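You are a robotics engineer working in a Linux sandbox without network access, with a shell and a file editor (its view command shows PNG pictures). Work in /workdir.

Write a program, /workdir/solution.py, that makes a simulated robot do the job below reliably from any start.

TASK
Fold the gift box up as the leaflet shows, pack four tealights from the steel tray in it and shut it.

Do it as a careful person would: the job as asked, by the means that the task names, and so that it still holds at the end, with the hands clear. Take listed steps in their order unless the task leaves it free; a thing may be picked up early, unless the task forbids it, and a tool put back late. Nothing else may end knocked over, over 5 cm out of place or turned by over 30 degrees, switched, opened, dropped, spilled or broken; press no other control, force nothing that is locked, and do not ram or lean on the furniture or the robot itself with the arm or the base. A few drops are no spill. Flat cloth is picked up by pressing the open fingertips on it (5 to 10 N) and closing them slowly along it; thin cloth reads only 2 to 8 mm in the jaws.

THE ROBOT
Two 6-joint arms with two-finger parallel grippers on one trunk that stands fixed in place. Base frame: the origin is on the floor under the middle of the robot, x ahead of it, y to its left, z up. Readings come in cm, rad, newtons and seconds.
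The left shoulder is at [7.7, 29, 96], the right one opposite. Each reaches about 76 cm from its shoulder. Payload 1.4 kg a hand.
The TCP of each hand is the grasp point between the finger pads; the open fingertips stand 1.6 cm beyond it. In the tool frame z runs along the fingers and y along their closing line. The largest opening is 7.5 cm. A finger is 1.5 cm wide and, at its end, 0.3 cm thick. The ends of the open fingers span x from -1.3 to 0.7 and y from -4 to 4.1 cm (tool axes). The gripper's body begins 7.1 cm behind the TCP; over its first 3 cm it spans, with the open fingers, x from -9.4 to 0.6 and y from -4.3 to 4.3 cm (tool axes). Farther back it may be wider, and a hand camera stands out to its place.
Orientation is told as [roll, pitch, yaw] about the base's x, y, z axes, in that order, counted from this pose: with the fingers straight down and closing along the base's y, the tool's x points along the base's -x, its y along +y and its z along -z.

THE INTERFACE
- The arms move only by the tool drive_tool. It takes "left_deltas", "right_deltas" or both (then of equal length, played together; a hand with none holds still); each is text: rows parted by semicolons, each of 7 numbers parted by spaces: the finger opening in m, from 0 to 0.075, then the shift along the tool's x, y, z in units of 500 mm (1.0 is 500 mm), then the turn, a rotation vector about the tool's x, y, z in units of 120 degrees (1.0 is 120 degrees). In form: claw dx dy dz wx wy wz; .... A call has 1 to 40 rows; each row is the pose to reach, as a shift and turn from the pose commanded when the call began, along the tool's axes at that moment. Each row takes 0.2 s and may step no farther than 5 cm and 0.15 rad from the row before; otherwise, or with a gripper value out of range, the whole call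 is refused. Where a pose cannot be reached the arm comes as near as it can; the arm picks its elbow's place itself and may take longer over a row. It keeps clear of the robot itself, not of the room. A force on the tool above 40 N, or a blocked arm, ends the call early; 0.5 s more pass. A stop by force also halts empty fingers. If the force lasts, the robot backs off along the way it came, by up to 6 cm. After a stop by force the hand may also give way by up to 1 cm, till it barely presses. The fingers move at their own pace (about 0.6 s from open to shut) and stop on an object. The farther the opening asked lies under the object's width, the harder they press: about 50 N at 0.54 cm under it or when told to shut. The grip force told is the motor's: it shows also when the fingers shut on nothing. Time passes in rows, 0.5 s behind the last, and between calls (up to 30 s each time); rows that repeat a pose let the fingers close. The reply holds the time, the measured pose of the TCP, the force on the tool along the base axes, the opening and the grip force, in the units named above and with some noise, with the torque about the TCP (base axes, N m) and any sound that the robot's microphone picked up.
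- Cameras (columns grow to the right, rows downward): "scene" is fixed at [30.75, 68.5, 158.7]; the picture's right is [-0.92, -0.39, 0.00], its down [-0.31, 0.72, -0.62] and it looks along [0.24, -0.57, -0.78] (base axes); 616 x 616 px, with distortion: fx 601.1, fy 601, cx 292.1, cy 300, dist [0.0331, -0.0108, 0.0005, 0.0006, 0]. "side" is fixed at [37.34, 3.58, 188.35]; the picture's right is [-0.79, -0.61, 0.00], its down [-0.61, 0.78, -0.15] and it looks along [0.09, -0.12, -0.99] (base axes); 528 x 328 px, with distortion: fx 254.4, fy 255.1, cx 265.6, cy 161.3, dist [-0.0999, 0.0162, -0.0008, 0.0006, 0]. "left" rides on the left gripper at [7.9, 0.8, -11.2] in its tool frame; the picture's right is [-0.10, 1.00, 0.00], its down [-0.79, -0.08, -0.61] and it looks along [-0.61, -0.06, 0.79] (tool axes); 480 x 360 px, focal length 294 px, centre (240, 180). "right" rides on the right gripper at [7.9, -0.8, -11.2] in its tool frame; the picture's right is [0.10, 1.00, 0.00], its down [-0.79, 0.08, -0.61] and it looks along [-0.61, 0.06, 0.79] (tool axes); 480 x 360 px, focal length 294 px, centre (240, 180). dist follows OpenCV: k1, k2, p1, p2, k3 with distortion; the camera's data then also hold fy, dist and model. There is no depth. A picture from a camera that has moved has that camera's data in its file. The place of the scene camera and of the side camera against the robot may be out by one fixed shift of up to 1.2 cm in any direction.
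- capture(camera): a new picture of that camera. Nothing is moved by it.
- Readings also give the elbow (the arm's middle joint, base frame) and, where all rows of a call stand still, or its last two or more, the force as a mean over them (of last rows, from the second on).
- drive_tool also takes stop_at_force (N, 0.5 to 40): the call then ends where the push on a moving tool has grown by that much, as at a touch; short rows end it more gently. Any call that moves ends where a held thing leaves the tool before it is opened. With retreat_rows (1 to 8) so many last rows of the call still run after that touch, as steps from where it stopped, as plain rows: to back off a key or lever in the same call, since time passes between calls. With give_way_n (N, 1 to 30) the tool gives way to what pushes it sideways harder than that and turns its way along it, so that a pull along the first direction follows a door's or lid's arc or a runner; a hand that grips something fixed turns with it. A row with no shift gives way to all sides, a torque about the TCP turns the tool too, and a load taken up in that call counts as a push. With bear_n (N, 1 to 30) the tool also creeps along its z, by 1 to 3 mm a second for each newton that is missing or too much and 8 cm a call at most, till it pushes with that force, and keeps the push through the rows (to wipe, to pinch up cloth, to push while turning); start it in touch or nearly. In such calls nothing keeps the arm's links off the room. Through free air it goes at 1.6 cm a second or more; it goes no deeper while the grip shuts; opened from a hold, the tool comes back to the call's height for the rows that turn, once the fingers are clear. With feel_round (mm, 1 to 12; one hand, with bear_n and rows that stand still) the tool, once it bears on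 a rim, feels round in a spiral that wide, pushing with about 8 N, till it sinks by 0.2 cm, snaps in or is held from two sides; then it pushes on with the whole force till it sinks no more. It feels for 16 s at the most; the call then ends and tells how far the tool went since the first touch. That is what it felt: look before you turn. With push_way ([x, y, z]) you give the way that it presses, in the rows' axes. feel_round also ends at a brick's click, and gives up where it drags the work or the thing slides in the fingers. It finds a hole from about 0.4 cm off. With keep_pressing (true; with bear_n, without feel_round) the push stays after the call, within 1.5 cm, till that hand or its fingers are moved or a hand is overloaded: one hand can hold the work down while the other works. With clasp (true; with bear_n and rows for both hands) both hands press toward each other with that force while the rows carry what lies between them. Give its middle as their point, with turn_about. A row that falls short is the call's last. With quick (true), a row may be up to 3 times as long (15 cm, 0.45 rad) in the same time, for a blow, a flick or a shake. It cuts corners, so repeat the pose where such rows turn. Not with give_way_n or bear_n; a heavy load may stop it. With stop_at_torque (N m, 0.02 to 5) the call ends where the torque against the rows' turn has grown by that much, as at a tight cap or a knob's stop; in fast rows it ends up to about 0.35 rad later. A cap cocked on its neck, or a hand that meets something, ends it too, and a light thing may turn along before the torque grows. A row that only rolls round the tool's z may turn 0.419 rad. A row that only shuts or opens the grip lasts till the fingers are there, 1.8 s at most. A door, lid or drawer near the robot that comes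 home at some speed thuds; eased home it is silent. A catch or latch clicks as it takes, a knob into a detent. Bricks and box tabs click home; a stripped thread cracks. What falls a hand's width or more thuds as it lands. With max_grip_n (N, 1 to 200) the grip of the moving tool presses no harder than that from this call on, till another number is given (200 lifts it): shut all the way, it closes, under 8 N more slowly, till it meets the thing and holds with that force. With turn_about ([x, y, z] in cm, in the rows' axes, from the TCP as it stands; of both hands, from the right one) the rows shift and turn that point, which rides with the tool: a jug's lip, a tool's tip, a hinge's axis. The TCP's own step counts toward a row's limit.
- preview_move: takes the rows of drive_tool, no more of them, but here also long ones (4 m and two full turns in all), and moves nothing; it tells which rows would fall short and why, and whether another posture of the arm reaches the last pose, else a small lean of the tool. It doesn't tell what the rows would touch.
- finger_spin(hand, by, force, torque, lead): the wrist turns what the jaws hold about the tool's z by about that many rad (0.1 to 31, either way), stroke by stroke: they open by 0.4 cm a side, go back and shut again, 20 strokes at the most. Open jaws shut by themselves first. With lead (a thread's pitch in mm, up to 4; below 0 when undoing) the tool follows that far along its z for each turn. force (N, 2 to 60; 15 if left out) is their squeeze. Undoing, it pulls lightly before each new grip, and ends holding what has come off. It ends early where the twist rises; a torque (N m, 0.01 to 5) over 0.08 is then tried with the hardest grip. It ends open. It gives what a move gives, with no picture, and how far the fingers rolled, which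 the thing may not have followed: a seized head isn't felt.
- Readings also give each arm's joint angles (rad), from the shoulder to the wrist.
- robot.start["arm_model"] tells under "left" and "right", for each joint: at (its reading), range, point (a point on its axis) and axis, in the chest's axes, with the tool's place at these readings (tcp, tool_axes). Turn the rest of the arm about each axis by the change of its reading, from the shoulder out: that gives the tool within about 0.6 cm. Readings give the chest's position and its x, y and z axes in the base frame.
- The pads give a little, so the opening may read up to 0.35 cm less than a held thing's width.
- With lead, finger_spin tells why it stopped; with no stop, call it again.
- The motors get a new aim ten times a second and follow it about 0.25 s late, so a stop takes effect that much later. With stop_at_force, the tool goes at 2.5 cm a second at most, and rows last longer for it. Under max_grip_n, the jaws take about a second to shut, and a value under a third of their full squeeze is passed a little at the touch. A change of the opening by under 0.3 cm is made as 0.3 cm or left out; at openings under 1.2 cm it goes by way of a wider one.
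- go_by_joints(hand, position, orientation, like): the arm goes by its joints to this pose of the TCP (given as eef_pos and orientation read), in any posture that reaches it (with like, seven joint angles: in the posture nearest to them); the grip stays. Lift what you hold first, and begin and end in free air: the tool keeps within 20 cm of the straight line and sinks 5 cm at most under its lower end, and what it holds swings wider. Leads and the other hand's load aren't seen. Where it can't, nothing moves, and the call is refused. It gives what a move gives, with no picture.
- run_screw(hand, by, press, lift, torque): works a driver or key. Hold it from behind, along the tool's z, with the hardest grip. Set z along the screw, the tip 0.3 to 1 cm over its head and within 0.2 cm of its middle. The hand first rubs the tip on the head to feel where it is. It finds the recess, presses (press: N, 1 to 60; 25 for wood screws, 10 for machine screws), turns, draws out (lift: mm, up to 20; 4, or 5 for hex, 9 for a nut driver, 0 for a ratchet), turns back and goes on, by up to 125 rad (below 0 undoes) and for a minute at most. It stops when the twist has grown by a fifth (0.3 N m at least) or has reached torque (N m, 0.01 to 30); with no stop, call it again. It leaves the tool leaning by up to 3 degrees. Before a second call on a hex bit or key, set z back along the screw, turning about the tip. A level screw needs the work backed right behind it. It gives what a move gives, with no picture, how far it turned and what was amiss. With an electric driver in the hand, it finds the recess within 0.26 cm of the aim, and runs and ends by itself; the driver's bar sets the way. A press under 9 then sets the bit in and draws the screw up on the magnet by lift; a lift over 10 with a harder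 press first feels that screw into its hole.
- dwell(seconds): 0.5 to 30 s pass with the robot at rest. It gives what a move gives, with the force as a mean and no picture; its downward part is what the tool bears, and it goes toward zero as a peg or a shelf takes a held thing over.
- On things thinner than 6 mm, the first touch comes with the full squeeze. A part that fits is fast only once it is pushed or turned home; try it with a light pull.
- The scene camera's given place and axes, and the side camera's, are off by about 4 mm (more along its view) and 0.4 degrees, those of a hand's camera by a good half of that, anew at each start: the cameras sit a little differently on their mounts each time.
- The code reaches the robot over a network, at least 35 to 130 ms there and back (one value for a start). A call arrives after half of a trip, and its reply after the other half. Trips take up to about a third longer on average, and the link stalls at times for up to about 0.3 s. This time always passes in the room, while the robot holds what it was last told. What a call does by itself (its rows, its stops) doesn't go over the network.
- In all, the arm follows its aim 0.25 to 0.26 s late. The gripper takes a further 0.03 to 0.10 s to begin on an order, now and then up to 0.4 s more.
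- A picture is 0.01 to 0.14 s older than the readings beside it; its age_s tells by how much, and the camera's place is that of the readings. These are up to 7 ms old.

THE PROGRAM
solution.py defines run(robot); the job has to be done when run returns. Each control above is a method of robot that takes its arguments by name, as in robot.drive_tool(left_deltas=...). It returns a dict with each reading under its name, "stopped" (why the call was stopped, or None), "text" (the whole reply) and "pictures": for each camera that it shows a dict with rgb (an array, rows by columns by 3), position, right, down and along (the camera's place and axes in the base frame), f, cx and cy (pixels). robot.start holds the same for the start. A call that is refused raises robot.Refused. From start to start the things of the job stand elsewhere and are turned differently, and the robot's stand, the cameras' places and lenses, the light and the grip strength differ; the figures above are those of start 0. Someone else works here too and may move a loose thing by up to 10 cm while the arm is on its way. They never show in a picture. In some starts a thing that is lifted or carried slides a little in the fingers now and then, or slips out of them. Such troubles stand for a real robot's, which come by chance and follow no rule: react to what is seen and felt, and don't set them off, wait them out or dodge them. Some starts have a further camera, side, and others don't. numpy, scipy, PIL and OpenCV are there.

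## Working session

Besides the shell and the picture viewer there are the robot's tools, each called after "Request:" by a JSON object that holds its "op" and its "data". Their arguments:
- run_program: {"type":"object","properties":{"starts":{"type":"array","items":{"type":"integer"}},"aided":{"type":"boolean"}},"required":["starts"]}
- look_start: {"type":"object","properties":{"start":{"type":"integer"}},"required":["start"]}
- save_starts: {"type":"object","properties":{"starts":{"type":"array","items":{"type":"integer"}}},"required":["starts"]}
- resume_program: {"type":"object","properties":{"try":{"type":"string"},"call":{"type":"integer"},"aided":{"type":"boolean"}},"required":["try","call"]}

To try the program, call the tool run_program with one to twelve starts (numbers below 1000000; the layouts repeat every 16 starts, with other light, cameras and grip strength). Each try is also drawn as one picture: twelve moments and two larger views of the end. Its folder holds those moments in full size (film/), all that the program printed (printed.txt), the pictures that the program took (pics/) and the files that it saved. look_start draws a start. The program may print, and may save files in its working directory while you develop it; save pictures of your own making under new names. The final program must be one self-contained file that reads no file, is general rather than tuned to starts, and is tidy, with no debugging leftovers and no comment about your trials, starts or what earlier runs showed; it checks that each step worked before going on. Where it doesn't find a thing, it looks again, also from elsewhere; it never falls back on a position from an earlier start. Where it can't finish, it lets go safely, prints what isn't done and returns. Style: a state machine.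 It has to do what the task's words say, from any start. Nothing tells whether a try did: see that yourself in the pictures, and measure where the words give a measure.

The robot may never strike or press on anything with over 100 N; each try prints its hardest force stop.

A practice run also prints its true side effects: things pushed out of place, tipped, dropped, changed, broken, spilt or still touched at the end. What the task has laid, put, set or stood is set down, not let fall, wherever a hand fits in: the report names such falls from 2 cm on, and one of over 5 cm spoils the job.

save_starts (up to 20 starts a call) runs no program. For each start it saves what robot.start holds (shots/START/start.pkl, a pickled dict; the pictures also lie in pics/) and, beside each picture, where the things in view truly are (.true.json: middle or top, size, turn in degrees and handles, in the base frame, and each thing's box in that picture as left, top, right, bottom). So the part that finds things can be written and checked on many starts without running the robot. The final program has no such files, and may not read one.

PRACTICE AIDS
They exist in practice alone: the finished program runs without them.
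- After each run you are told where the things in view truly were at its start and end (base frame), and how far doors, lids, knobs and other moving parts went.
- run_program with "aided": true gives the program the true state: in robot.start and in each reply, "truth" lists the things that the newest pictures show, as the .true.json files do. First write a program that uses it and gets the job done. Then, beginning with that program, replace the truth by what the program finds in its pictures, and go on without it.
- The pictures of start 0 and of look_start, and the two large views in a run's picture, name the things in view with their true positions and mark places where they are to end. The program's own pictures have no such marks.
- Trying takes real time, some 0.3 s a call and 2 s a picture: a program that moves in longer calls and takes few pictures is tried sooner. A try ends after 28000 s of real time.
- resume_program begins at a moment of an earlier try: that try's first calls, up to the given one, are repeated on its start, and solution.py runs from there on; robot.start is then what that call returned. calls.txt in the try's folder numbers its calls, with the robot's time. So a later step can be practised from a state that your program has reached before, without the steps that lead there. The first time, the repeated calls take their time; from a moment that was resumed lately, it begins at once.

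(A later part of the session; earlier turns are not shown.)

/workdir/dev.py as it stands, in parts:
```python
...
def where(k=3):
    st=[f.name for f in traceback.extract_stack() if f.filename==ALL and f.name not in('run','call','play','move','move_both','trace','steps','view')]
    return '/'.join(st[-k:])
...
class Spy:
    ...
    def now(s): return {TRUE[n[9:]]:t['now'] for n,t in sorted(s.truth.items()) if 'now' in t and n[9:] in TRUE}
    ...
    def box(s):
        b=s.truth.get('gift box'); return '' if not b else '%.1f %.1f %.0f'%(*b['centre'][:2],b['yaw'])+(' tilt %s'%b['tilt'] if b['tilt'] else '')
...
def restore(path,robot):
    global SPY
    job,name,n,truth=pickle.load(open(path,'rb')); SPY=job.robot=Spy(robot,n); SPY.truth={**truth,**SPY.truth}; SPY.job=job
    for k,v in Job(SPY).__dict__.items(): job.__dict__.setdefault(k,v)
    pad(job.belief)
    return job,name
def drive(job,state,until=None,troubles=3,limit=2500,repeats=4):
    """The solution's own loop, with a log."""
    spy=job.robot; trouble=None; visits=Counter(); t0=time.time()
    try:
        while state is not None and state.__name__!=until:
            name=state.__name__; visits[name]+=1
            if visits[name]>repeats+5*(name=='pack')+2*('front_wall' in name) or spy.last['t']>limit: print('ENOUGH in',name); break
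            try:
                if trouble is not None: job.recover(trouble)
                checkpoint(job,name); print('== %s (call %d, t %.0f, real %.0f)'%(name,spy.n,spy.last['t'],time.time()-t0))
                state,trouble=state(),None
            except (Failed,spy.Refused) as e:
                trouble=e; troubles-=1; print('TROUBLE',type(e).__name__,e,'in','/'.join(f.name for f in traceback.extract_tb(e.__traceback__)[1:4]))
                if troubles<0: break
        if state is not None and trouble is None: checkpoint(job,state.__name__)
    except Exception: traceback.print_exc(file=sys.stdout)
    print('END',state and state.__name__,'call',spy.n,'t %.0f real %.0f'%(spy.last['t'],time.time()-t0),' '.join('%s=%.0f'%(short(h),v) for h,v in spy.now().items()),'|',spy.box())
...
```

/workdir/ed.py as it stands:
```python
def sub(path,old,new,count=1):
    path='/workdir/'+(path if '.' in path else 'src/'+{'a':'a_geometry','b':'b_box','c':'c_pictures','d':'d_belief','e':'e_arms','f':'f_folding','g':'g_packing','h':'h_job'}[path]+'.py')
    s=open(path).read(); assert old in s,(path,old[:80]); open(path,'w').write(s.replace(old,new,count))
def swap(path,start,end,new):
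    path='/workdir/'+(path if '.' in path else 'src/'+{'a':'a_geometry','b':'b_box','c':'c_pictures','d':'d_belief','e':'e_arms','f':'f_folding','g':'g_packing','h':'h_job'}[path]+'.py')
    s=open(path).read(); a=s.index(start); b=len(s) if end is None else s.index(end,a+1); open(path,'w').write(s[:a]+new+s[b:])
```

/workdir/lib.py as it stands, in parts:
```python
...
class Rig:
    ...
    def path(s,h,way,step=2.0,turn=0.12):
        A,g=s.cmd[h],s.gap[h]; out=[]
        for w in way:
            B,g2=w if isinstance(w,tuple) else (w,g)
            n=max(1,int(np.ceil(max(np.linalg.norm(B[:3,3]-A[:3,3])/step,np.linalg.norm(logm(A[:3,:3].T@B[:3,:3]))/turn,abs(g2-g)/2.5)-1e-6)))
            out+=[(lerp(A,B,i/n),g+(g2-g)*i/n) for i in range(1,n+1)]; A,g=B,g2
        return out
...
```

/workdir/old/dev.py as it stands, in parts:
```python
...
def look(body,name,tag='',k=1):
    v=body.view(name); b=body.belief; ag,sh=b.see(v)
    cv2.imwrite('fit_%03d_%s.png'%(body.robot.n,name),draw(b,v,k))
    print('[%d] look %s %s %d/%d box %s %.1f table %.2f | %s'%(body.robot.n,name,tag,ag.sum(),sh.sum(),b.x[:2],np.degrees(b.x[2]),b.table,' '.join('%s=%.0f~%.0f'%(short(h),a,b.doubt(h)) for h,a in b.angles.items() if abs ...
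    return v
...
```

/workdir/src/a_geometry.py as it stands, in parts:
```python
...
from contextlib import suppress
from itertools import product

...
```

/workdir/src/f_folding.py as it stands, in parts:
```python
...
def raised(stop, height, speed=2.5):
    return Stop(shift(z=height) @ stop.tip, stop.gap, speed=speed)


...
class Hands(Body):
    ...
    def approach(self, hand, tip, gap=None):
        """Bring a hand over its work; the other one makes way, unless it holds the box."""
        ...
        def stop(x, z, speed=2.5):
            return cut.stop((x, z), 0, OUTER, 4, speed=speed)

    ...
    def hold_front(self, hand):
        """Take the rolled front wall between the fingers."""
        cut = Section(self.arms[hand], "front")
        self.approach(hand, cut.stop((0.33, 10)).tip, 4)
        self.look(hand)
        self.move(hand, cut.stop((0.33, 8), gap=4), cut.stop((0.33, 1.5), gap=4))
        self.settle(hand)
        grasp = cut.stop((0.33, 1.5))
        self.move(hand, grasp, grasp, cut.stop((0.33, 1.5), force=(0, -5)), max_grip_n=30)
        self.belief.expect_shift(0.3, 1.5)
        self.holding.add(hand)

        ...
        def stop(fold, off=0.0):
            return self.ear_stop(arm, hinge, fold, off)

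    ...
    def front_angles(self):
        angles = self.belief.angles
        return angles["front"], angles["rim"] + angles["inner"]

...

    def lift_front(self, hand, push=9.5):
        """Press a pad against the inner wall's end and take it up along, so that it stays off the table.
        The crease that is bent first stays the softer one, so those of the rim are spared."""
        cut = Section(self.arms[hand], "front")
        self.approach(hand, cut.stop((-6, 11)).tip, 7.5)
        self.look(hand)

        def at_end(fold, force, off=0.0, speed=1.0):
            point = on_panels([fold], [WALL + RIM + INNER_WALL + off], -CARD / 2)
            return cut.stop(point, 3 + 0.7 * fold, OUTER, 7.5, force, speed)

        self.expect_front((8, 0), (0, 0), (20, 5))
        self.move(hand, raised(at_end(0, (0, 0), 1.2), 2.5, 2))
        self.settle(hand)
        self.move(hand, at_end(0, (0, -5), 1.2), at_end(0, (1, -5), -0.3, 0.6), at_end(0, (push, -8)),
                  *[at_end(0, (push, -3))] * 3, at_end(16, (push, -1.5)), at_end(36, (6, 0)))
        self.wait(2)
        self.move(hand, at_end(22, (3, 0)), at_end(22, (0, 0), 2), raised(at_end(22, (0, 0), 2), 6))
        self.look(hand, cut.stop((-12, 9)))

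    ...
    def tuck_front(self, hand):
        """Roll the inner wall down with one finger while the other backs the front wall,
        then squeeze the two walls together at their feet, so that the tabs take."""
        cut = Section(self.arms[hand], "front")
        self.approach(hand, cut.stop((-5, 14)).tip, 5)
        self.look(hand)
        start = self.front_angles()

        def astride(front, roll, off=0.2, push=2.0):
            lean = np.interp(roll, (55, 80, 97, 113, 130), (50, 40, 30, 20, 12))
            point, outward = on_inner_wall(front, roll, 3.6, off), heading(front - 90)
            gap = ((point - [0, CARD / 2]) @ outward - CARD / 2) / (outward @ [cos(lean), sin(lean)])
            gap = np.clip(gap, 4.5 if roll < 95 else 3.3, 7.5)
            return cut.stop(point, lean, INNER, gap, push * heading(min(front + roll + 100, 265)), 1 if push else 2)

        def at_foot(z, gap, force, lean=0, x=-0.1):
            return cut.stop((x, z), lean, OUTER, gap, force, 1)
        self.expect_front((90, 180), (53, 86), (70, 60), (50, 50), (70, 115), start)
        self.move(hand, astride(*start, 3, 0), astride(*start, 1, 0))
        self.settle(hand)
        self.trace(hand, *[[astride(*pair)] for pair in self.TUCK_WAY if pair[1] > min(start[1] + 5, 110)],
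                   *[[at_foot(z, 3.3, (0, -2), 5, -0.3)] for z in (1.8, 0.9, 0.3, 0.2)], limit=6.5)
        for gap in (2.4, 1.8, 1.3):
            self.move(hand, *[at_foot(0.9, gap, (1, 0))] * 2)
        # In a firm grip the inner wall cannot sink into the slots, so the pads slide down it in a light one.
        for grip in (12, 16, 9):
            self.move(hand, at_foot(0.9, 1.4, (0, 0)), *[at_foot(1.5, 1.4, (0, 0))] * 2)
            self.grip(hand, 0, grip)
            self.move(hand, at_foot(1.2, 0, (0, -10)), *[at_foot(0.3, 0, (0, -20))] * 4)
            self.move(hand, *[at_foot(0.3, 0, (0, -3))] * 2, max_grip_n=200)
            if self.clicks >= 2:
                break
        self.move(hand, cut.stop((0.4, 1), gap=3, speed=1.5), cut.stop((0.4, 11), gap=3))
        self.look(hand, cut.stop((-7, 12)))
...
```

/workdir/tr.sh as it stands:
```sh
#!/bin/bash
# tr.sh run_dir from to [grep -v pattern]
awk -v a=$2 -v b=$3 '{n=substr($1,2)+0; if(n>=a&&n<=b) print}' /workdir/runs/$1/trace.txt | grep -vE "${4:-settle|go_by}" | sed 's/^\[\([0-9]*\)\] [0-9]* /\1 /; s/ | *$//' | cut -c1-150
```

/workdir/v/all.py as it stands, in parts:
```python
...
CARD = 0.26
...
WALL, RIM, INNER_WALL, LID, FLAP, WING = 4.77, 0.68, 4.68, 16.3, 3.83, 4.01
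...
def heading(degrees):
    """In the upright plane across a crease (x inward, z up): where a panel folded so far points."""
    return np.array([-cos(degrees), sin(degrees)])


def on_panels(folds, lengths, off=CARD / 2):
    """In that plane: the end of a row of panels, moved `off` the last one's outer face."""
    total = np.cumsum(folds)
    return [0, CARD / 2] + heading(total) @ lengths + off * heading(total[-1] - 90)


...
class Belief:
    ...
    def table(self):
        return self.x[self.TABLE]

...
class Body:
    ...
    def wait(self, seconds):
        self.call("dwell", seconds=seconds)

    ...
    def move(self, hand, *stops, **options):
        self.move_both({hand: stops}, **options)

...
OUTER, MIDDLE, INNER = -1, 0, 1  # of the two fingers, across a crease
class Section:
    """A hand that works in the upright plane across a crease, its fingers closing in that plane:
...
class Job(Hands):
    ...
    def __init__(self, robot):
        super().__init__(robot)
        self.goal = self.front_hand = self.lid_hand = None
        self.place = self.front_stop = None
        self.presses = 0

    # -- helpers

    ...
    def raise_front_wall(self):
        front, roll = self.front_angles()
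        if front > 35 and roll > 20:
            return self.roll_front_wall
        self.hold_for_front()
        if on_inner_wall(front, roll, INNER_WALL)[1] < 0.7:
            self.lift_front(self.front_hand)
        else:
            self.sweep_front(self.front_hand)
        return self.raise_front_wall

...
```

Request:
{"op": "resume_program", "data": {"try": "runs/097_start10", "call": 205, "aided": true}}

```text
start 10: the program ran to its end; ended at 609 s after 235 calls; force stops 0; side effects: gift tray was pushed out of place; gift is still touched; picture: runs/103_start10/film.png
truly, at the start (base frame, cm): gift box middle [42.3, 22.8, 74.1], turned -168.0 degrees; tealight middle [46.5, -35.2, 75.4], turned 78.0 degrees; gift box inside top [42.3, 22.6, 74.3], turned -168.0 degrees; tealight middle [37.7, -33.4, 75.4], turned 118.0 degrees; tealight middle [48.2, -27.2, 75.4], turned 98.0 degrees; tealight middle [39.4, -25.4, 75.4], turned 138.0 degrees; gift box right back ear middle [34.3, 9.8, 74.1], turned to 0.0 degrees (shut 90.0, open 0.0); gift box right side middle [32.0, 20.6, 74.1], turned to -0.0 degrees (shut 90.0, open 0.0); gift box right lid wing middle [37.6, -0.7, 74.1], turned to 0.0 degrees (shut 90.0, open 0.0); gift box back wall middle [44.7, 12.0, 74.1], turned to -0.0 degrees (shut 90.0, open 0.0); gift box lid middle [46.9, 1.7, 74.1], turned to 0.0 degrees (shut 90.0, open 0.0); gift box right front ear middle [29.6, 31.6, 74.1], turned to -0.0 degrees (shut 90.0, open 0.0); gift box left back ear middle [55.0, 14.3, 74.1], turned to 0.0 degrees (shut 90.0, open 0.0); gift box lid flap middle [49.0, -8.2, 74.1], turned to 0.0 degrees (shut 90.0, open 0.0); gift box left lid wing middle [56.3, 3.4, 74.1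], turned to 0.0 degrees (shut 90.0, open 0.0); gift box front wall middle [40.0, 33.6, 74.1], turned to -0.0 degrees (shut 90.0, open 0.0)
truly, at the end (base frame, cm): gift box middle [40.3, 5.7, 74.1], turned 178.0 degrees; tealight middle [47.8, -43.2, 75.4], turned 89.0 degrees; gift box inside top [40.3, 5.6, 74.3], turned 178.0 degrees; tealight middle [38.7, -42.9, 75.4], turned 128.0 degrees; tealight middle [48.0, -35.1, 75.4], turned 109.0 degrees; tealight middle [39.0, -34.7, 75.4], turned 148.0 degrees; gift box inner wall middle [41.0, 22.2, 74.3], turned to 1.0 degrees (shut 90.0, open 0.0); gift box wall top middle [40.9, 19.5, 74.2], turned to 0.9 degrees (shut 90.0, open 0.0); gift box back wall middle [39.8, -5.3, 74.1], turned to 0.0 degrees (shut 90.0, open 0.0); gift box right back ear middle [31.2, -4.9, 76.5], turned to -8.8 degrees (shut 90.0, open 0.0); gift box front wall middle [40.7, 16.8, 74.2], turned to 0.1 degrees (shut 90.0, open 0.0); gift box right side middle [32.0, 6.1, 76.6], turned to 87.2 degrees (shut 90.0, open 0.0); gift box right front ear middle [35.3, 14.5, 76.7], turned to 84.6 degrees (shut 90.0, open 0.0); gift box left front ear middle [45.8, 13.5, 76.5], turned to 95.9 degrees (shut 90.0, open 0.0); gift box left back ear middle [49.4, -5.3, 76.6], turned to -32.3 degrees (shut 90.0, open 0.0); gift box left side middle [48.4, 5.4, 76.6], turned to 91.9 degrees (shut 90.0, open 0.0)
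truly, parts that move: gift box right back ear turns from 90 (shut) to 0 (open) degrees: 0 at the start, -8.8 to 0 on the way, -8.8 at the end; gift box right side turns from 90 (shut) to 0 (open) degrees: -0 at the start, -0 to 87.3 on the way, 87.2 at the end; gift box right lid wing turns from 90 (shut) to 0 (open) degrees: 0 at the start, 0 to 0 on the way, 0 at the end; gift box back wall turns from 90 (shut) to 0 (open) degrees: -0 at the start, -0 to -0 on the way, 0 at the end; gift box lid turns from 90 (shut) to 0 (open) degrees: 0 at the start, 0 to 0 on the way, -0 at the end; gift box right front ear turns from 90 (shut) to 0 (open) degrees: -0 at the start, -0 to 84.6 on the way, 84.6 at the end; gift box left back ear turns from 90 (shut) to 0 (open) degrees: 0 at the start, -32.3 to 0 on the way, -32.3 at the end; gift box lid flap turns from 90 (shut) to 0 (open) degrees: 0 at the start, 0 to 0 on the way, 0 at the end
```

```bash
cd /workdir && tail -n +2 runs/103_start10/log.txt | sort -s -k1,1 | cut -c1-130
```

```text
back 4.7 -9.40,-0.23 -9.32,0.10 -9.36,0.51 -9.30,0.83 -9.24,1.27 [2.1, 3.8, 4.8, 6.1]
back 4.5 -9.53,-0.23 -9.22,0.10 -9.14,0.29 -9.14,0.64 -9.08,1.08 [1.8, 2.9, 4.0, 5.3]
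back 5.1 -9.06,-0.25 -9.08,0.10 -9.09,0.38 -9.02,0.74 -8.91,1.28 [1.7, 2.7, 3.9, 5.6]
base 4.4 -9.65,-0.26 -9.65,0.05 -9.68,0.47 -9.58,0.82 -9.51,1.32 [1.4, 2.9, 3.9, 5.2]
base 4.5 -9.33,-0.27 -9.37,0.06 -9.36,0.42 -9.28,0.96 -9.17,1.47 [1.8, 3.4, 5.0, 6.5]
base 4.9 -9.26,-0.25 -9.25,-0.09 -9.18,0.44 -9.14,0.88 -9.05,1.55 [0.6, 3.4, 4.8, 6.8]
down 4.3 -9.42,-0.24 -9.43,-0.20 -9.44,-0.08 -9.43,0.27 -9.41,0.96 [0.0, 0.8, 2.6, 4.7]
down 4.6 -9.25,-0.27 -9.28,-0.20 -9.25,-0.12 -9.22,0.29 -9.18,0.85 [0.1, 0.6, 2.7, 4.5]
down 5.2 -9.14,-0.25 -9.15,-0.19 -9.15,0.06 -9.11,0.46 -9.08,1.00 [0.0, 1.6, 3.3, 4.9]
lean0 2.1 -9.40,-0.15 -9.43,0.11 -9.47,0.33 -9.39,0.77 -9.25,1.37 [1.3, 2.7, 4.1, 5.8]
lean0 2.5 -9.20,-0.18 -9.27,0.02 -9.17,0.44 -9.18,0.81 -9.07,1.42 [1.1, 3.4, 4.3, 6.2]
lean0 2.7 -9.05,-0.25 -9.13,0.19 -9.05,0.43 -9.08,0.95 -8.97,1.48 [1.9, 3.3, 4.6, 6.5]
lean8 9.4 -9.59,-0.24 -9.59,0.09 -9.63,0.36 -9.55,0.78 -9.52,1.47 [1.3, 3.0, 4.1, 5.9]
lean8 9.9 -9.34,-0.17 -9.35,0.09 -9.32,0.37 -9.32,0.82 -9.26,1.24 [1.2, 2.7, 4.2, 5.5]
lean8 9.9 -9.18,-0.17 -9.18,-0.00 -9.21,0.32 -9.17,0.74 -9.06,1.41 [0.8, 2.8, 4.0, 6.2]
nopress 4.2 -9.48,-0.13 -9.50,-0.00 -9.46,0.50 -9.44,0.93 -9.32,1.55 [0.8, 3.3, 4.4, 6.4]
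nopress 4.4 -9.28,-0.15 -9.29,-0.14 -9.25,0.59 -9.22,0.86 -9.16,1.26 [0.0, 3.3, 4.2, 5.5]
nopress 4.8 -9.18,-0.15 -9.11,0.11 -9.14,0.39 -9.09,0.83 -9.04,1.49 [1.4, 2.7, 4.3, 6.3]
noroll 3.9 -9.55,-0.23 -9.54,0.03 -9.51,0.45 -9.49,0.74 -9.37,1.37 [1.3, 3.2, 3.9, 6.0]
noroll 4.4 -9.36,-0.22 -9.34,-0.06 -9.30,0.47 -9.19,0.80 -9.11,1.38 [1.1, 3.5, 4.7, 6.5]
noroll 5.1 -9.17,-0.25 -9.15,0.06 -9.13,0.37 -9.14,0.72 -9.03,1.33 [1.4, 2.9, 4.2, 6.3]
onecall 3.7 -9.65,-0.22 -9.47,1.35 [5.7]
onecall 4.7 -9.32,-0.20 -9.22,1.44 [5.8]
onecall 4.8 -9.19,-0.21 -9.04,1.49 [6.4]
push10 4.2 -9.41,-0.22 -9.44,-0.17 -9.41,0.35 -9.32,0.78 -9.23,1.44 [0.0, 3.2, 4.1, 5.4]
push10 4.7 -9.20,-0.25 -9.19,-0.09 -9.15,0.37 -9.09,0.88 -8.95,1.57 [1.4, 3.4, 4.4, 5.9]
push10 4.8 -9.08,-0.23 -9.11,0.11 -9.06,0.46 -8.99,0.89 -8.92,1.41 [1.6, 3.1, 4.0, 5.2]
push5 4.2 -9.61,-0.24 -9.61,-0.15 -9.57,0.35 -9.59,0.69 -9.52,1.28 [0.4, 2.9, 4.2, 6.2]
push5 4.0 -9.58,-0.22 -9.41,-0.02 -9.39,0.52 -9.34,0.84 -9.28,1.27 [1.2, 3.6, 4.6, 6.2]
push5 3.8 -9.68,-0.24 -9.22,0.08 -9.26,0.48 -9.19,0.88 -9.07,1.52 [1.8, 3.4, 4.8, 7.1]
```

```bash
cd /workdir && cat > solution.py <<'E'
import sys; sys.path.insert(0,'/workdir'); import dev
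from dev import *
def run(robot):
    job,name=dev.restore('/workdir/runs/097_start10/cp/205_raise_front_wall.pkl',robot)
    hand=job.front_hand; cut=Section(job.arms[hand],'front'); self=job
    self.approach(hand, cut.stop((-6, 11)).tip, 7.5); self.look(hand)
    for name,v in [('fast',dict(folds=(16,26,36))),('fast',dict(folds=(16,26,36),push=9.5)),('fine',dict())]:
        lean,roll,push,press,folds,down=[v.get(k,d) for k,d in dict(lean=3,roll=.7,push=7,press=15,folds=(3,6,9,12,15,18,21,24,28,32),down=1.5).items()]
        def at_end(fold, force, off=0.0, speed=1.0):
            point = on_panels([fold], [WALL + RIM + INNER_WALL + off], -CARD / 2)
            return cut.stop(point, lean + roll * fold, OUTER, 7.5, force, speed)
        self.move(hand, raised(at_end(0, (0, 0), 1.2), 2.5, 2))
        self.move(hand, at_end(0, (0, -5), 1.2), at_end(0, (1, -5), speed=0.6), at_end(0, (push, -press)),at_end(0, (push, -press)))
        self.move(hand, at_end(0, (push, -down-.5)), at_end(0, (push, -down-.5)))
        o=cut.where(OUTER)-on_panels([0],[WALL+RIM+INNER_WALL],-CARD/2); print(name,v,o)
        for f in folds:
            self.move(hand,at_end(f,(push,-down))); n=job.robot.now(); a=[n['front'],n['rim'],n['inner']]
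            d=cut.where(OUTER)-o-on_panels(a,[WALL,RIM,INNER_WALL],-CARD/2); h=heading(sum(a))
            print(f,a,'along %.2f up %.2f lean %.0f'%(d@h,d@heading(sum(a)+90),cut.lean),'N%.0f'%job.arms[hand].squeeze,job.robot.box())
            if d@h<-1: break
        self.move(hand, at_end(f*.6, (0, 0), 2)); print('rest',job.robot.now()['front'])
E
```

```text
(no output)
```

Request:
{"op": "resume_program", "data": {"try": "runs/097_start10", "call": 205, "aided": true}}

```text
start 10: the program ran to its end; ended at 375 s after 31 calls; force stops 0; side effects: gift tray was pushed out of place; gift is still touched; picture: runs/104_start10/film.png
truly, at the start (base frame, cm): gift box middle [42.3, 22.8, 74.1], turned -168.0 degrees; tealight middle [46.5, -35.2, 75.4], turned 78.0 degrees; gift box inside top [42.3, 22.6, 74.3], turned -168.0 degrees; tealight middle [37.7, -33.4, 75.4], turned 118.0 degrees; tealight middle [48.2, -27.2, 75.4], turned 98.0 degrees; tealight middle [39.4, -25.4, 75.4], turned 138.0 degrees; gift box right back ear middle [34.3, 9.8, 74.1], turned to 0.0 degrees (shut 90.0, open 0.0); gift box right side middle [32.0, 20.6, 74.1], turned to -0.0 degrees (shut 90.0, open 0.0); gift box right lid wing middle [37.6, -0.7, 74.1], turned to 0.0 degrees (shut 90.0, open 0.0); gift box back wall middle [44.7, 12.0, 74.1], turned to -0.0 degrees (shut 90.0, open 0.0); gift box lid middle [46.9, 1.7, 74.1], turned to 0.0 degrees (shut 90.0, open 0.0); gift box right front ear middle [29.6, 31.6, 74.1], turned to -0.0 degrees (shut 90.0, open 0.0); gift box left back ear middle [55.0, 14.3, 74.1], turned to 0.0 degrees (shut 90.0, open 0.0); gift box lid flap middle [49.0, -8.2, 74.1], turned to 0.0 degrees (shut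 90.0, open 0.0); gift box left lid wing middle [56.3, 3.4, 74.1], turned to 0.0 degrees (shut 90.0, open 0.0); gift box front wall middle [40.0, 33.6, 74.1], turned to -0.0 degrees (shut 90.0, open 0.0)
truly, at the end (base frame, cm): gift box middle [40.1, 6.3, 74.1], turned 179.0 degrees; tealight middle [47.8, -43.2, 75.4], turned 89.0 degrees; gift box inside top [40.0, 6.1, 74.3], turned 179.0 degrees; tealight middle [38.7, -42.9, 75.4], turned 128.0 degrees; tealight middle [48.0, -35.1, 75.4], turned 109.0 degrees; tealight middle [39.0, -34.7, 75.4], turned 148.0 degrees; gift box back wall middle [39.8, -4.8, 74.1], turned to 0.0 degrees (shut 90.0, open 0.0); gift box inner wall middle [40.4, 22.6, 75.4], turned to 0.4 degrees (shut 90.0, open 0.0); gift box right back ear middle [31.2, -4.6, 76.5], turned to -8.8 degrees (shut 90.0, open 0.0); gift box wall top middle [40.3, 20.0, 74.7], turned to 8.9 degrees (shut 90.0, open 0.0); gift box front wall middle [40.3, 17.3, 74.4], turned to 6.0 degrees (shut 90.0, open 0.0); gift box right side middle [31.8, 6.4, 76.6], turned to 87.2 degrees (shut 90.0, open 0.0); gift box right front ear middle [34.9, 15.0, 76.7], turned to 84.6 degrees (shut 90.0, open 0.0); gift box left front ear middle [45.4, 14.2, 76.5], turned to 95.9 degrees (shut 90.0, open 0.0); gift box left back ear middle [49.3, -4.5, 76.6], turned to -32.3 degrees (shut 90.0, open 0.0); gift box left side middle [48.1, 6.1, 76.6], turned to 91.9 degrees (shut 90.0, open 0.0)
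truly, parts that move: gift box right back ear turns from 90 (shut) to 0 (open) degrees: 0 at the start, -8.8 to 0 on the way, -8.8 at the end; gift box right side turns from 90 (shut) to 0 (open) degrees: -0 at the start, -0 to 87.3 on the way, 87.2 at the end; gift box right lid wing turns from 90 (shut) to 0 (open) degrees: 0 at the start, 0 to 0 on the way, 0 at the end; gift box back wall turns from 90 (shut) to 0 (open) degrees: -0 at the start, -0 to 0.1 on the way, 0 at the end; gift box lid turns from 90 (shut) to 0 (open) degrees: 0 at the start, 0 to 0 on the way, -0 at the end; gift box right front ear turns from 90 (shut) to 0 (open) degrees: -0 at the start, -0 to 84.6 on the way, 84.6 at the end; gift box left back ear turns from 90 (shut) to 0 (open) degrees: 0 at the start, -32.3 to 0 on the way, -32.3 at the end; gift box lid flap turns from 90 (shut) to 0 (open) degrees: 0 at the start, 0 to 0 on the way, 0 at the end
```

```bash
cd /workdir && tail -n +2 runs/104_start10/log.txt | cut -c1-130
```

```text
fast {'folds': (16, 26, 36)} [ 0.49 -0.52]
16 [9.2, 7.7, 6.9] along 0.19 up 0.02 lean 15 N3 40.0 6.4 179
26 [0.6, -0.3, -0.2] along -2.44 up 4.89 lean 25 N0 40.0 6.3 179
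rest 0.6
fast {'folds': (16, 26, 36), 'push': 9.5} [ 0.57 -0.55]
16 [8.2, 10.2, 9.4] along 0.18 up 0.02 lean 15 N3 40.0 6.3 179
26 [13.0, 22.3, 14.3] along 0.29 up -0.10 lean 23 N3 40.0 6.3 179
36 [0.1, 6.5, -1.5] along -5.09 up 7.05 lean 37 N0 40.0 6.3 179
rest 0.1
fine {} [ 0.4  -0.47]
3 [0.1, 11.0, 1.9] along -0.17 up -0.47 lean 6 N3 40.0 6.3 179
6 [1.1, 12.5, 2.9] along -0.24 up -0.45 lean 8 N2 40.0 6.3 179
9 [3.1, 15.6, 5.1] along -0.27 up -0.43 lean 11 N3 40.0 6.3 179
12 [4.7, 17.6, 6.4] along -0.27 up -0.42 lean 13 N2 40.0 6.3 179
15 [6.1, 19.2, 7.5] along -0.29 up -0.38 lean 15 N2 40.0 6.3 179
18 [7.4, 20.0, 8.0] along -0.28 up -0.33 lean 17 N2 40.0 6.3 179
21 [9.9, 22.7, 9.8] along -0.28 up -0.35 lean 20 N2 40.0 6.3 179
24 [13.5, 24.3, 10.8] along -0.39 up -0.36 lean 23 N2 40.0 6.3 179
28 [17.9, 24.9, 11.1] along -0.47 up -0.27 lean 25 N1 40.0 6.3 179
32 [23.8, 24.9, 11.1] along -0.62 up -0.21 lean 29 N1 40.0 6.3 179
rest 6.0
```

```bash
cd /workdir && head -30 src/a_geometry.py && python - <<'E'
from ed import *
swap('f','''    def lift_front(self, hand, push=9.5):''','''        cut = Section''','''    def lift_front(self, hand, push):
        """Press a fingertip against the inner wall's end and take it up along, so that it stays off the table.
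        A harder `push` slips less but kinks the rim, and the crease that is bent first stays the softer one."""
''')
swap('f','''        self.move(hand, at_end(0, (0, -5), 1.2), at_end(0, (1, -5), -0.3, 0.6)''','''        self.wait(2)''','''        self.move(hand, at_end(0, (0, -5), 1.2), at_end(0, (1, -5), speed=0.6), *[at_end(0, (push, -12))] * 2,
                  *[at_end(0, (push, -2))] * 3, at_end(16, (push, -1.5)), *[at_end(26, (push, -1))] * 2,
                  at_end(36, (5.5, 0)))
''')
sub('h','self.lift_front(self.front_hand)','self.lift_front(self.front_hand, next(self.pushes))')
sub('h','''        self.presses = 0
''','''        self.presses = 0
        self.pushes = cycle((7, 7, 9.5, 7, 11, 7))
''')
sub('a','from itertools import product','from itertools import cycle, product')
E
sed -i "s/+2\*('front_wall' in name)/+5*('front_wall' in name)/" dev.py
cat > solution.py <<'E'
import sys; sys.path.insert(0,'/workdir'); import dev
def run(robot):
    job,name=dev.restore('/workdir/runs/097_start10/cp/205_raise_front_wall.pkl',robot)
    return dev.drive(job,job.raise_front_wall,'fold_back_ears')
E
```

```text
"""Fold a mailer box from its flat blank, pack four tealights in it and shut it.

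A model of the card is fitted to the pictures before and after each deed. The state machine
at the end of the file goes on only when that fit shows that the deed has worked.
"""
import re
from collections import Counter
from contextlib import suppress
from itertools import product

import cv2
import numpy as np
from scipy import ndimage
from scipy.spatial.transform import Rotation

# ---------------------------------------------------------------- geometry
# Lengths are in cm, forces in N; angles are in degrees unless they are joint angles.

HANDS = ("left", "right")
FINGERS_DOWN = np.diag([-1.0, 1.0, -1.0])


class Failed(Exception):
    """A step that cannot be finished."""


class Lost(Failed):
    """A picture in which the box is not recognised."""
```

Request:
{"op": "resume_program", "data": {"try": "runs/097_start10", "call": 205, "aided": true}}

```text
start 10: the program ran to its end; ended at 490 s after 110 calls; force stops 0; side effects: gift tray was pushed out of place; gift is still touched; picture: runs/105_start10/film.png
truly, at the start (base frame, cm): gift box middle [42.3, 22.8, 74.1], turned -168.0 degrees; tealight middle [46.5, -35.2, 75.4], turned 78.0 degrees; gift box inside top [42.3, 22.6, 74.3], turned -168.0 degrees; tealight middle [37.7, -33.4, 75.4], turned 118.0 degrees; tealight middle [48.2, -27.2, 75.4], turned 98.0 degrees; tealight middle [39.4, -25.4, 75.4], turned 138.0 degrees; gift box right back ear middle [34.3, 9.8, 74.1], turned to 0.0 degrees (shut 90.0, open 0.0); gift box right side middle [32.0, 20.6, 74.1], turned to -0.0 degrees (shut 90.0, open 0.0); gift box right lid wing middle [37.6, -0.7, 74.1], turned to 0.0 degrees (shut 90.0, open 0.0); gift box back wall middle [44.7, 12.0, 74.1], turned to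 -0.0 degrees (shut 90.0, open 0.0); gift box lid middle [46.9, 1.7, 74.1], turned to 0.0 degrees (shut 90.0, open 0.0); gift box right front ear middle [29.6, 31.6, 74.1], turned to -0.0 degrees (shut 90.0, open 0.0); gift box left back ear middle [55.0, 14.3, 74.1], turned to 0.0 degrees (shut 90.0, open 0.0); gift box lid flap middle [49.0, -8.2, 74.1], turned to 0.0 degrees (shut 90.0, open 0.0); gift box left lid wing middle [56.3, 3.4, 74.1], turned to 0.0 degrees (shut 90.0, open 0.0); gift box front wall middle [40.0, 33.6, 74.1], turned to -0.0 degrees (shut 90.0, open 0.0)
truly, at the end (base frame, cm): gift box middle [40.1, 6.3, 74.1], turned 179.0 degrees; tealight middle [47.8, -43.2, 75.4], turned 89.0 degrees; gift box inside top [40.1, 6.1, 74.3], turned 179.0 degrees; tealight middle [38.7, -42.9, 75.4], turned 128.0 degrees; tealight middle [48.0, -35.1, 75.4], turned 109.0 degrees; tealight middle [39.0, -34.7, 75.4], turned 148.0 degrees; gift box back wall middle [39.8, -4.8, 74.1], turned to 0.0 degrees (shut 90.0, open 0.0); gift box right back ear middle [31.2, -4.5, 76.5], turned to -8.8 degrees (shut 90.0, open 0.0); gift box right side middle [31.9, 6.5, 76.6], turned to 88.7 degrees (shut 90.0, open 0.0); gift box wall top middle [40.3, 14.6, 79.0], turned to 79.9 degrees (shut 90.0, open 0.0); gift box front wall middle [40.3, 15.0, 76.6], turned to 89.5 degrees (shut 90.0, open 0.0); gift box inner wall middle [40.3, 14.3, 76.7], turned to 99.1 degrees (shut 90.0, open 0.0); gift box left side middle [48.2, 6.1, 76.6], turned to 91.6 degrees (shut 90.0, open 0.0); gift box lid middle [39.6, -15.3, 74.1], turned to -0.0 degrees (shut 90.0, open 0.0); gift box left front ear middle [45.4, 14.5, 76.5], turned to 89.6 degrees (shut 90.0, open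 0.0); gift box right lid wing middle [30.1, -15.4, 74.2], turned to 0.0 degrees (shut 90.0, open 0.0)
truly, parts that move: gift box right back ear turns from 90 (shut) to 0 (open) degrees: 0 at the start, -8.8 to 0 on the way, -8.8 at the end; gift box right side turns from 90 (shut) to 0 (open) degrees: -0 at the start, -0 to 90.1 on the way, 88.7 at the end; gift box right lid wing turns from 90 (shut) to 0 (open) degrees: 0 at the start, 0 to 0 on the way, 0 at the end; gift box back wall turns from 90 (shut) to 0 (open) degrees: -0 at the start, -0 to 2.3 on the way, 0 at the end; gift box lid turns from 90 (shut) to 0 (open) degrees: 0 at the start, -0.1 to 0 on the way, -0 at the end; gift box right front ear turns from 90 (shut) to 0 (open) degrees: -0 at the start, -0 to 93.9 on the way, 89.6 at the end; gift box left back ear turns from 90 (shut) to 0 (open) degrees: 0 at the start, -32.3 to 0 on the way, -32.3 at the end; gift box lid flap turns from 90 (shut) to 0 (open) degrees: 0 at the start, 0 to 0 on the way, 0 at the end
```

```bash
cd /workdir && R=105_start10; grep -E "==|click|TROU|END|Error" runs/$R/log.txt | cut -c1-150; ./tr.sh $R 205 400 | grep -E "lift_front|tuck_front|sweep" | grep -vE "look|approach" | cut -c1-120 | sed 's/r[a-z]*_front_wall.//' | grep -vE "g[345]\.[0-9]" | grep -E "="
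```

```text
== raise_front_wall (call 205, t 336, real 0)
== raise_front_wall (call 218, t 356, real 26)
== raise_front_wall (call 231, t 375, real 55)
== raise_front_wall (call 243, t 394, real 78)
== raise_front_wall (call 256, t 414, real 106)
== raise_front_wall (call 281, t 444, real 147)
== roll_front_wall (call 281, t 444, real 147)
   [311] roll_front_wall/tuck_front !! ['heard: click, click']
== roll_front_wall (call 315, t 490, real 224)
END fold_back_ears call 315 t 490 real 224 bk=0 fr=90 in=99 be-=-32 fe-=90 w-=0 s-=92 lid=-0 fl=0 be+=-9 fe+=90 w+=0 s+=89 rim=80 | 40.1 6.3 179
238 lift_front l 0.3,-11.0,8.7 err 0.3,2.4,0.7 g7.5 N0 F2 | in=-2 rim=7
251 lift_front l 0.5,-12.0,8.1 err 0.5,1.4,0.2 g7.5 N1 F4 | fr=28 in=10 rim=23
252 lift_front/wait dwell | fr=29 rim=22 | 40.1 6.3 179
253 lift_front l -0.5,-15.9,11.9 err -0.5,0.4,-0.0 g7.5 N0 F2 | fr=11 in=1 rim=9
266 sweep_front l -0.0,-15.1,5.8 err -0.0,-0.0,0.2 g7.5 N0 F2 | fr=14
267 sweep_front l 0.1,-13.5,8.4 err 0.1,0.1,-0.2 g7.5 N1 F7 | fr=28 in=4 rim=14
268 sweep_front l 0.1,-11.2,10.5 err 0.1,-0.1,-0.3 g7.5 N0 F6 | fr=46 in=6 rim=17
269 sweep_front l 0.1,-8.6,11.7 err 0.1,-0.0,-0.1 g7.5 N0 F6 | fr=65 fe+=86 s+=86
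270 sweep_front l 0.1,-6.0,11.6 err 0.1,0.4,0.1 g7.5 N0 F6 | fr=83 fe+=89
271 sweep_front l 0.1,-4.7,11.6 err 0.1,0.8,0.4 g7.5 N1 F5 | fr=91 in=7 fe+=90 rim=19
272 sweep_front l 0.1,-4.5,11.5 err 0.1,0.5,0.5 g7.5 N0 F5 | in=8 rim=21
273 sweep_front l 0.1,-4.2,11.2 err 0.1,0.1,0.6 g7.5 N0 F7 | in=10 rim=26
274 sweep_front l 0.1,-3.9,10.6 err 0.1,0.1,0.6 g7.5 N0 F7 | in=12 rim=34
275 sweep_front l 0.0,-2.9,9.2 err 0.0,0.4,0.3 g7.5 N0 F3 | fe+=94 rim=57
276 sweep_front l -0.1,-2.4,7.7 err -0.1,0.3,0.4 g7.5 N0 F8 | in=16 rim=72
277 sweep_front/wait dwell | fr=88 fe+=92 s+=88 rim=79
278 sweep_front l -0.0,-16.2,12.9 err -0.0,0.5,-0.1 g7.5 N0 F5 | fr=50 in=5 fe+=85 rim=42
296 tuck_front l -0.3,-7.3,0.8 err -0.3,0.3,-0.1 g2.6 N9 F4 | bk=2 in=62 | 40.1 6.3 179 tilt 2
297 tuck_front l -0.6,-7.9,0.7 err -0.6,-0.1,-0.2 g1.7 N0 F0 | bk=0 fr=90 in=109 rim=70 | 40.1 6.2 179
301 tuck_front/grip l 0.1,-8.1,1.0 err 0.1,-0.1,-0.5 g0.9 N23 F1 | in=108 s+=88 rim=73 | 40.1 6.3 179 tilt 1
302 tuck_front l 0.0,-8.4,0.6 err 0.0,0.3,0.3 g0.9 N24 F19 | in=106 rim=74 | 40.1 6.3 179
304 tuck_front l -0.0,-7.9,1.2 err -0.0,0.1,-0.3 g1.4 N0 F3 | in=103 rim=76
305 tuck_front/grip l -0.1,-8.1,1.3 err -0.1,-0.1,-0.2 g0.9 N33 F0 | rim=77
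308 tuck_front l -0.1,-8.1,1.6 err -0.1,-0.0,0.1 g1.4 N0 F2 | in=102
309 tuck_front/grip l -0.1,-8.1,1.6 err -0.1,-0.1,0.1 g0.9 N28 F3 | rim=79
310 tuck_front l -0.2,-8.4,1.3 err -0.2,0.4,1.0 g0.9 N29 F23 | in=101 rim=80
```

```bash
cd /workdir && python - <<'E'
from ed import *
sub('f','for grip in (12, 16, 9):','for grip in (7.5, 12, 7.5, 16):')
sub('f','''        start = self.front_angles()

        def astride''','''        start, self.clicks = self.front_angles(), 0

        def astride''')
E
grep -nE "== (raise_wings|raise_flap|pack)" runs/097_start9/log.txt runs/097_start8/log.txt | head -5; sed -n '/== raise_wings/,/== raise_flap/p' runs/097_start9/log.txt | grep -v "held thing" | cut -c1-140; sed -n '/== raise_wings/,$p' runs/097_start8/log.txt | grep -v "held thing" | head -24| cut -c1-160
```

```text
runs/097_start9/log.txt:66:== raise_wings (call 338, t 512, real 576)
runs/097_start9/log.txt:84:== raise_flap (call 440, t 685, real 771)
runs/097_start9/log.txt:91:== pack (call 475, t 742, real 840)
runs/097_start9/log.txt:98:== pack (call 496, t 768, real 862)
runs/097_start9/log.txt:105:== pack (call 514, t 791, real 884)
== raise_wings (call 338, t 512, real 576)
[342] fold_up ri 148/138 x1 box -0.1 0.4 -0 z0.1 |
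[345] fold_up ri 264/243 x1 box -0.1 0.4 -0 z0.1 |
[354] fold_up ri 254/208 x1 box 0.9 0.1 -1 z0.1 | w+=12~4(16)
[359] carry le 172/132 x1 box 0.4 0.1 -0 z0.1 | w+=16~3(16?)
[367] carry le 180/135 x1 box -0.1 0.3 -0 z0.1 |
[371] fold_up ri 142/134 x1 box -0.1 0.3 -0 z0.1 |
[374] fold_up ri 261/240 x1 box -0.0 0.3 -0 z0.1 | fr=94~3(90?)
[385] fold_up ri 250/227 x1 box -0.1 0.3 1 z0.1 | w+=69~1(68)
[393] fold_up ri 223/220 x1 box -0.1 0.4 0 z0.1 | w+=96~1(96)
[397] fold_up ri 172/154 x1 box -0.1 0.2 0 z0.1 |
[400] fold_up ri 264/267 x1 box -0.1 -0.0 0 z0.1 |
[409] fold_up ri 258/239 x1 box -0.4 -0.2 -0 z0.1 | w-=14~3(21)*
[418] fold_up ri 236/238 x7 box -0.5 -0.2 -0 z0.1 | w-=37~2(36)
   [424] fold_up/scoop !! ['stopped in row 16 (right hand): the arm was blocked']
[430] fold_up ri 223/225 x7 box -0.2 -0.1 1 z0.1 | w-=72~2(68)
[440] fold_up ri 240/232 x1 box -0.3 0.0 0 z0.1 | w-=94~1(97)
== raise_flap (call 440, t 685, real 771)
== raise_wings (call 470, t 791, real 1041)
[474] fold_up ri 154/171 x2 box -0.3 0.3 -0 z0.3 | s+=-5~2(89)* be+=85~8(103)* w+=0~2(0)
[477] fold_up ri 298/287 x1 box -0.2 0.3 -0 z0.3 | s+=-5~3(89)* be+=86~8(103)*
   [482] fold_up/nick !! ['heard: thud']
[486] fold_up ri 63/274 x14 LOST box 21.7 8.9 -176 z0.3 |
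TROUBLE Lost the box is not where it was in raise_wings/fold_up/look
[491] survey/<genexpr> sc 18/188 x2 LOST box 32.2 15.0 152 z0.3 |
[492] survey/<genexpr> si 16/172 x2 LOST box 32.2 15.0 152 z0.3 |
[493] survey/<genexpr> le 2/205 x2 LOST box 32.2 15.0 152 z0.3 |
[494] survey/<genexpr> ri 2/173 x2 LOST box 32.2 15.0 152 z0.3 |
[497] survey/<genexpr> sc 34/182 x2 LOST box 68.2 27.5 -176 z0.3 |
[498] survey/<genexpr> si 58/260 x2 LOST box 68.2 27.5 -176 z0.3 |
[499] survey/<genexpr> le 52/169 x2 LOST box 68.2 27.5 -176 z0.3 |
[500] survey/<genexpr> ri 18/40 x2 LOST box 68.2 27.5 -176 z0.3 |
[503] survey/<genexpr> sc 50/196 x2 LOST box 58.2 23.0 -144 z0.3 |
[504] survey/<genexpr> si 46/232 x2 LOST box 58.2 23.0 -144 z0.3 |
[505] survey/<genexpr> le 44/135 x2 LOST box 58.2 23.0 -144 z0.3 |
[506] survey/<genexpr> ri 18/52 x2 LOST box 58.2 23.0 -144 z0.3 |
TROUBLE Lost the box is not to be seen in recover/survey
[511] survey/<genexpr> sc 57/211 x2 LOST box 68.2 30.0 -160 z0.3 |
[512] survey/<genexpr> si 65/258 x2 LOST box 68.2 30.0 -160 z0.3 |
[513] survey/<genexpr> le 35/151 x2 LOST box 68.1 30.0 -160 z0.3 |
[514] survey/<genexpr> ri 16/146 x2 LOST box 68.1 30.0 -160 z0.3 |
[517] survey/<genexpr> sc 38/182 x2 LOST box 69.1 28.5 -176 z0.3 |
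```

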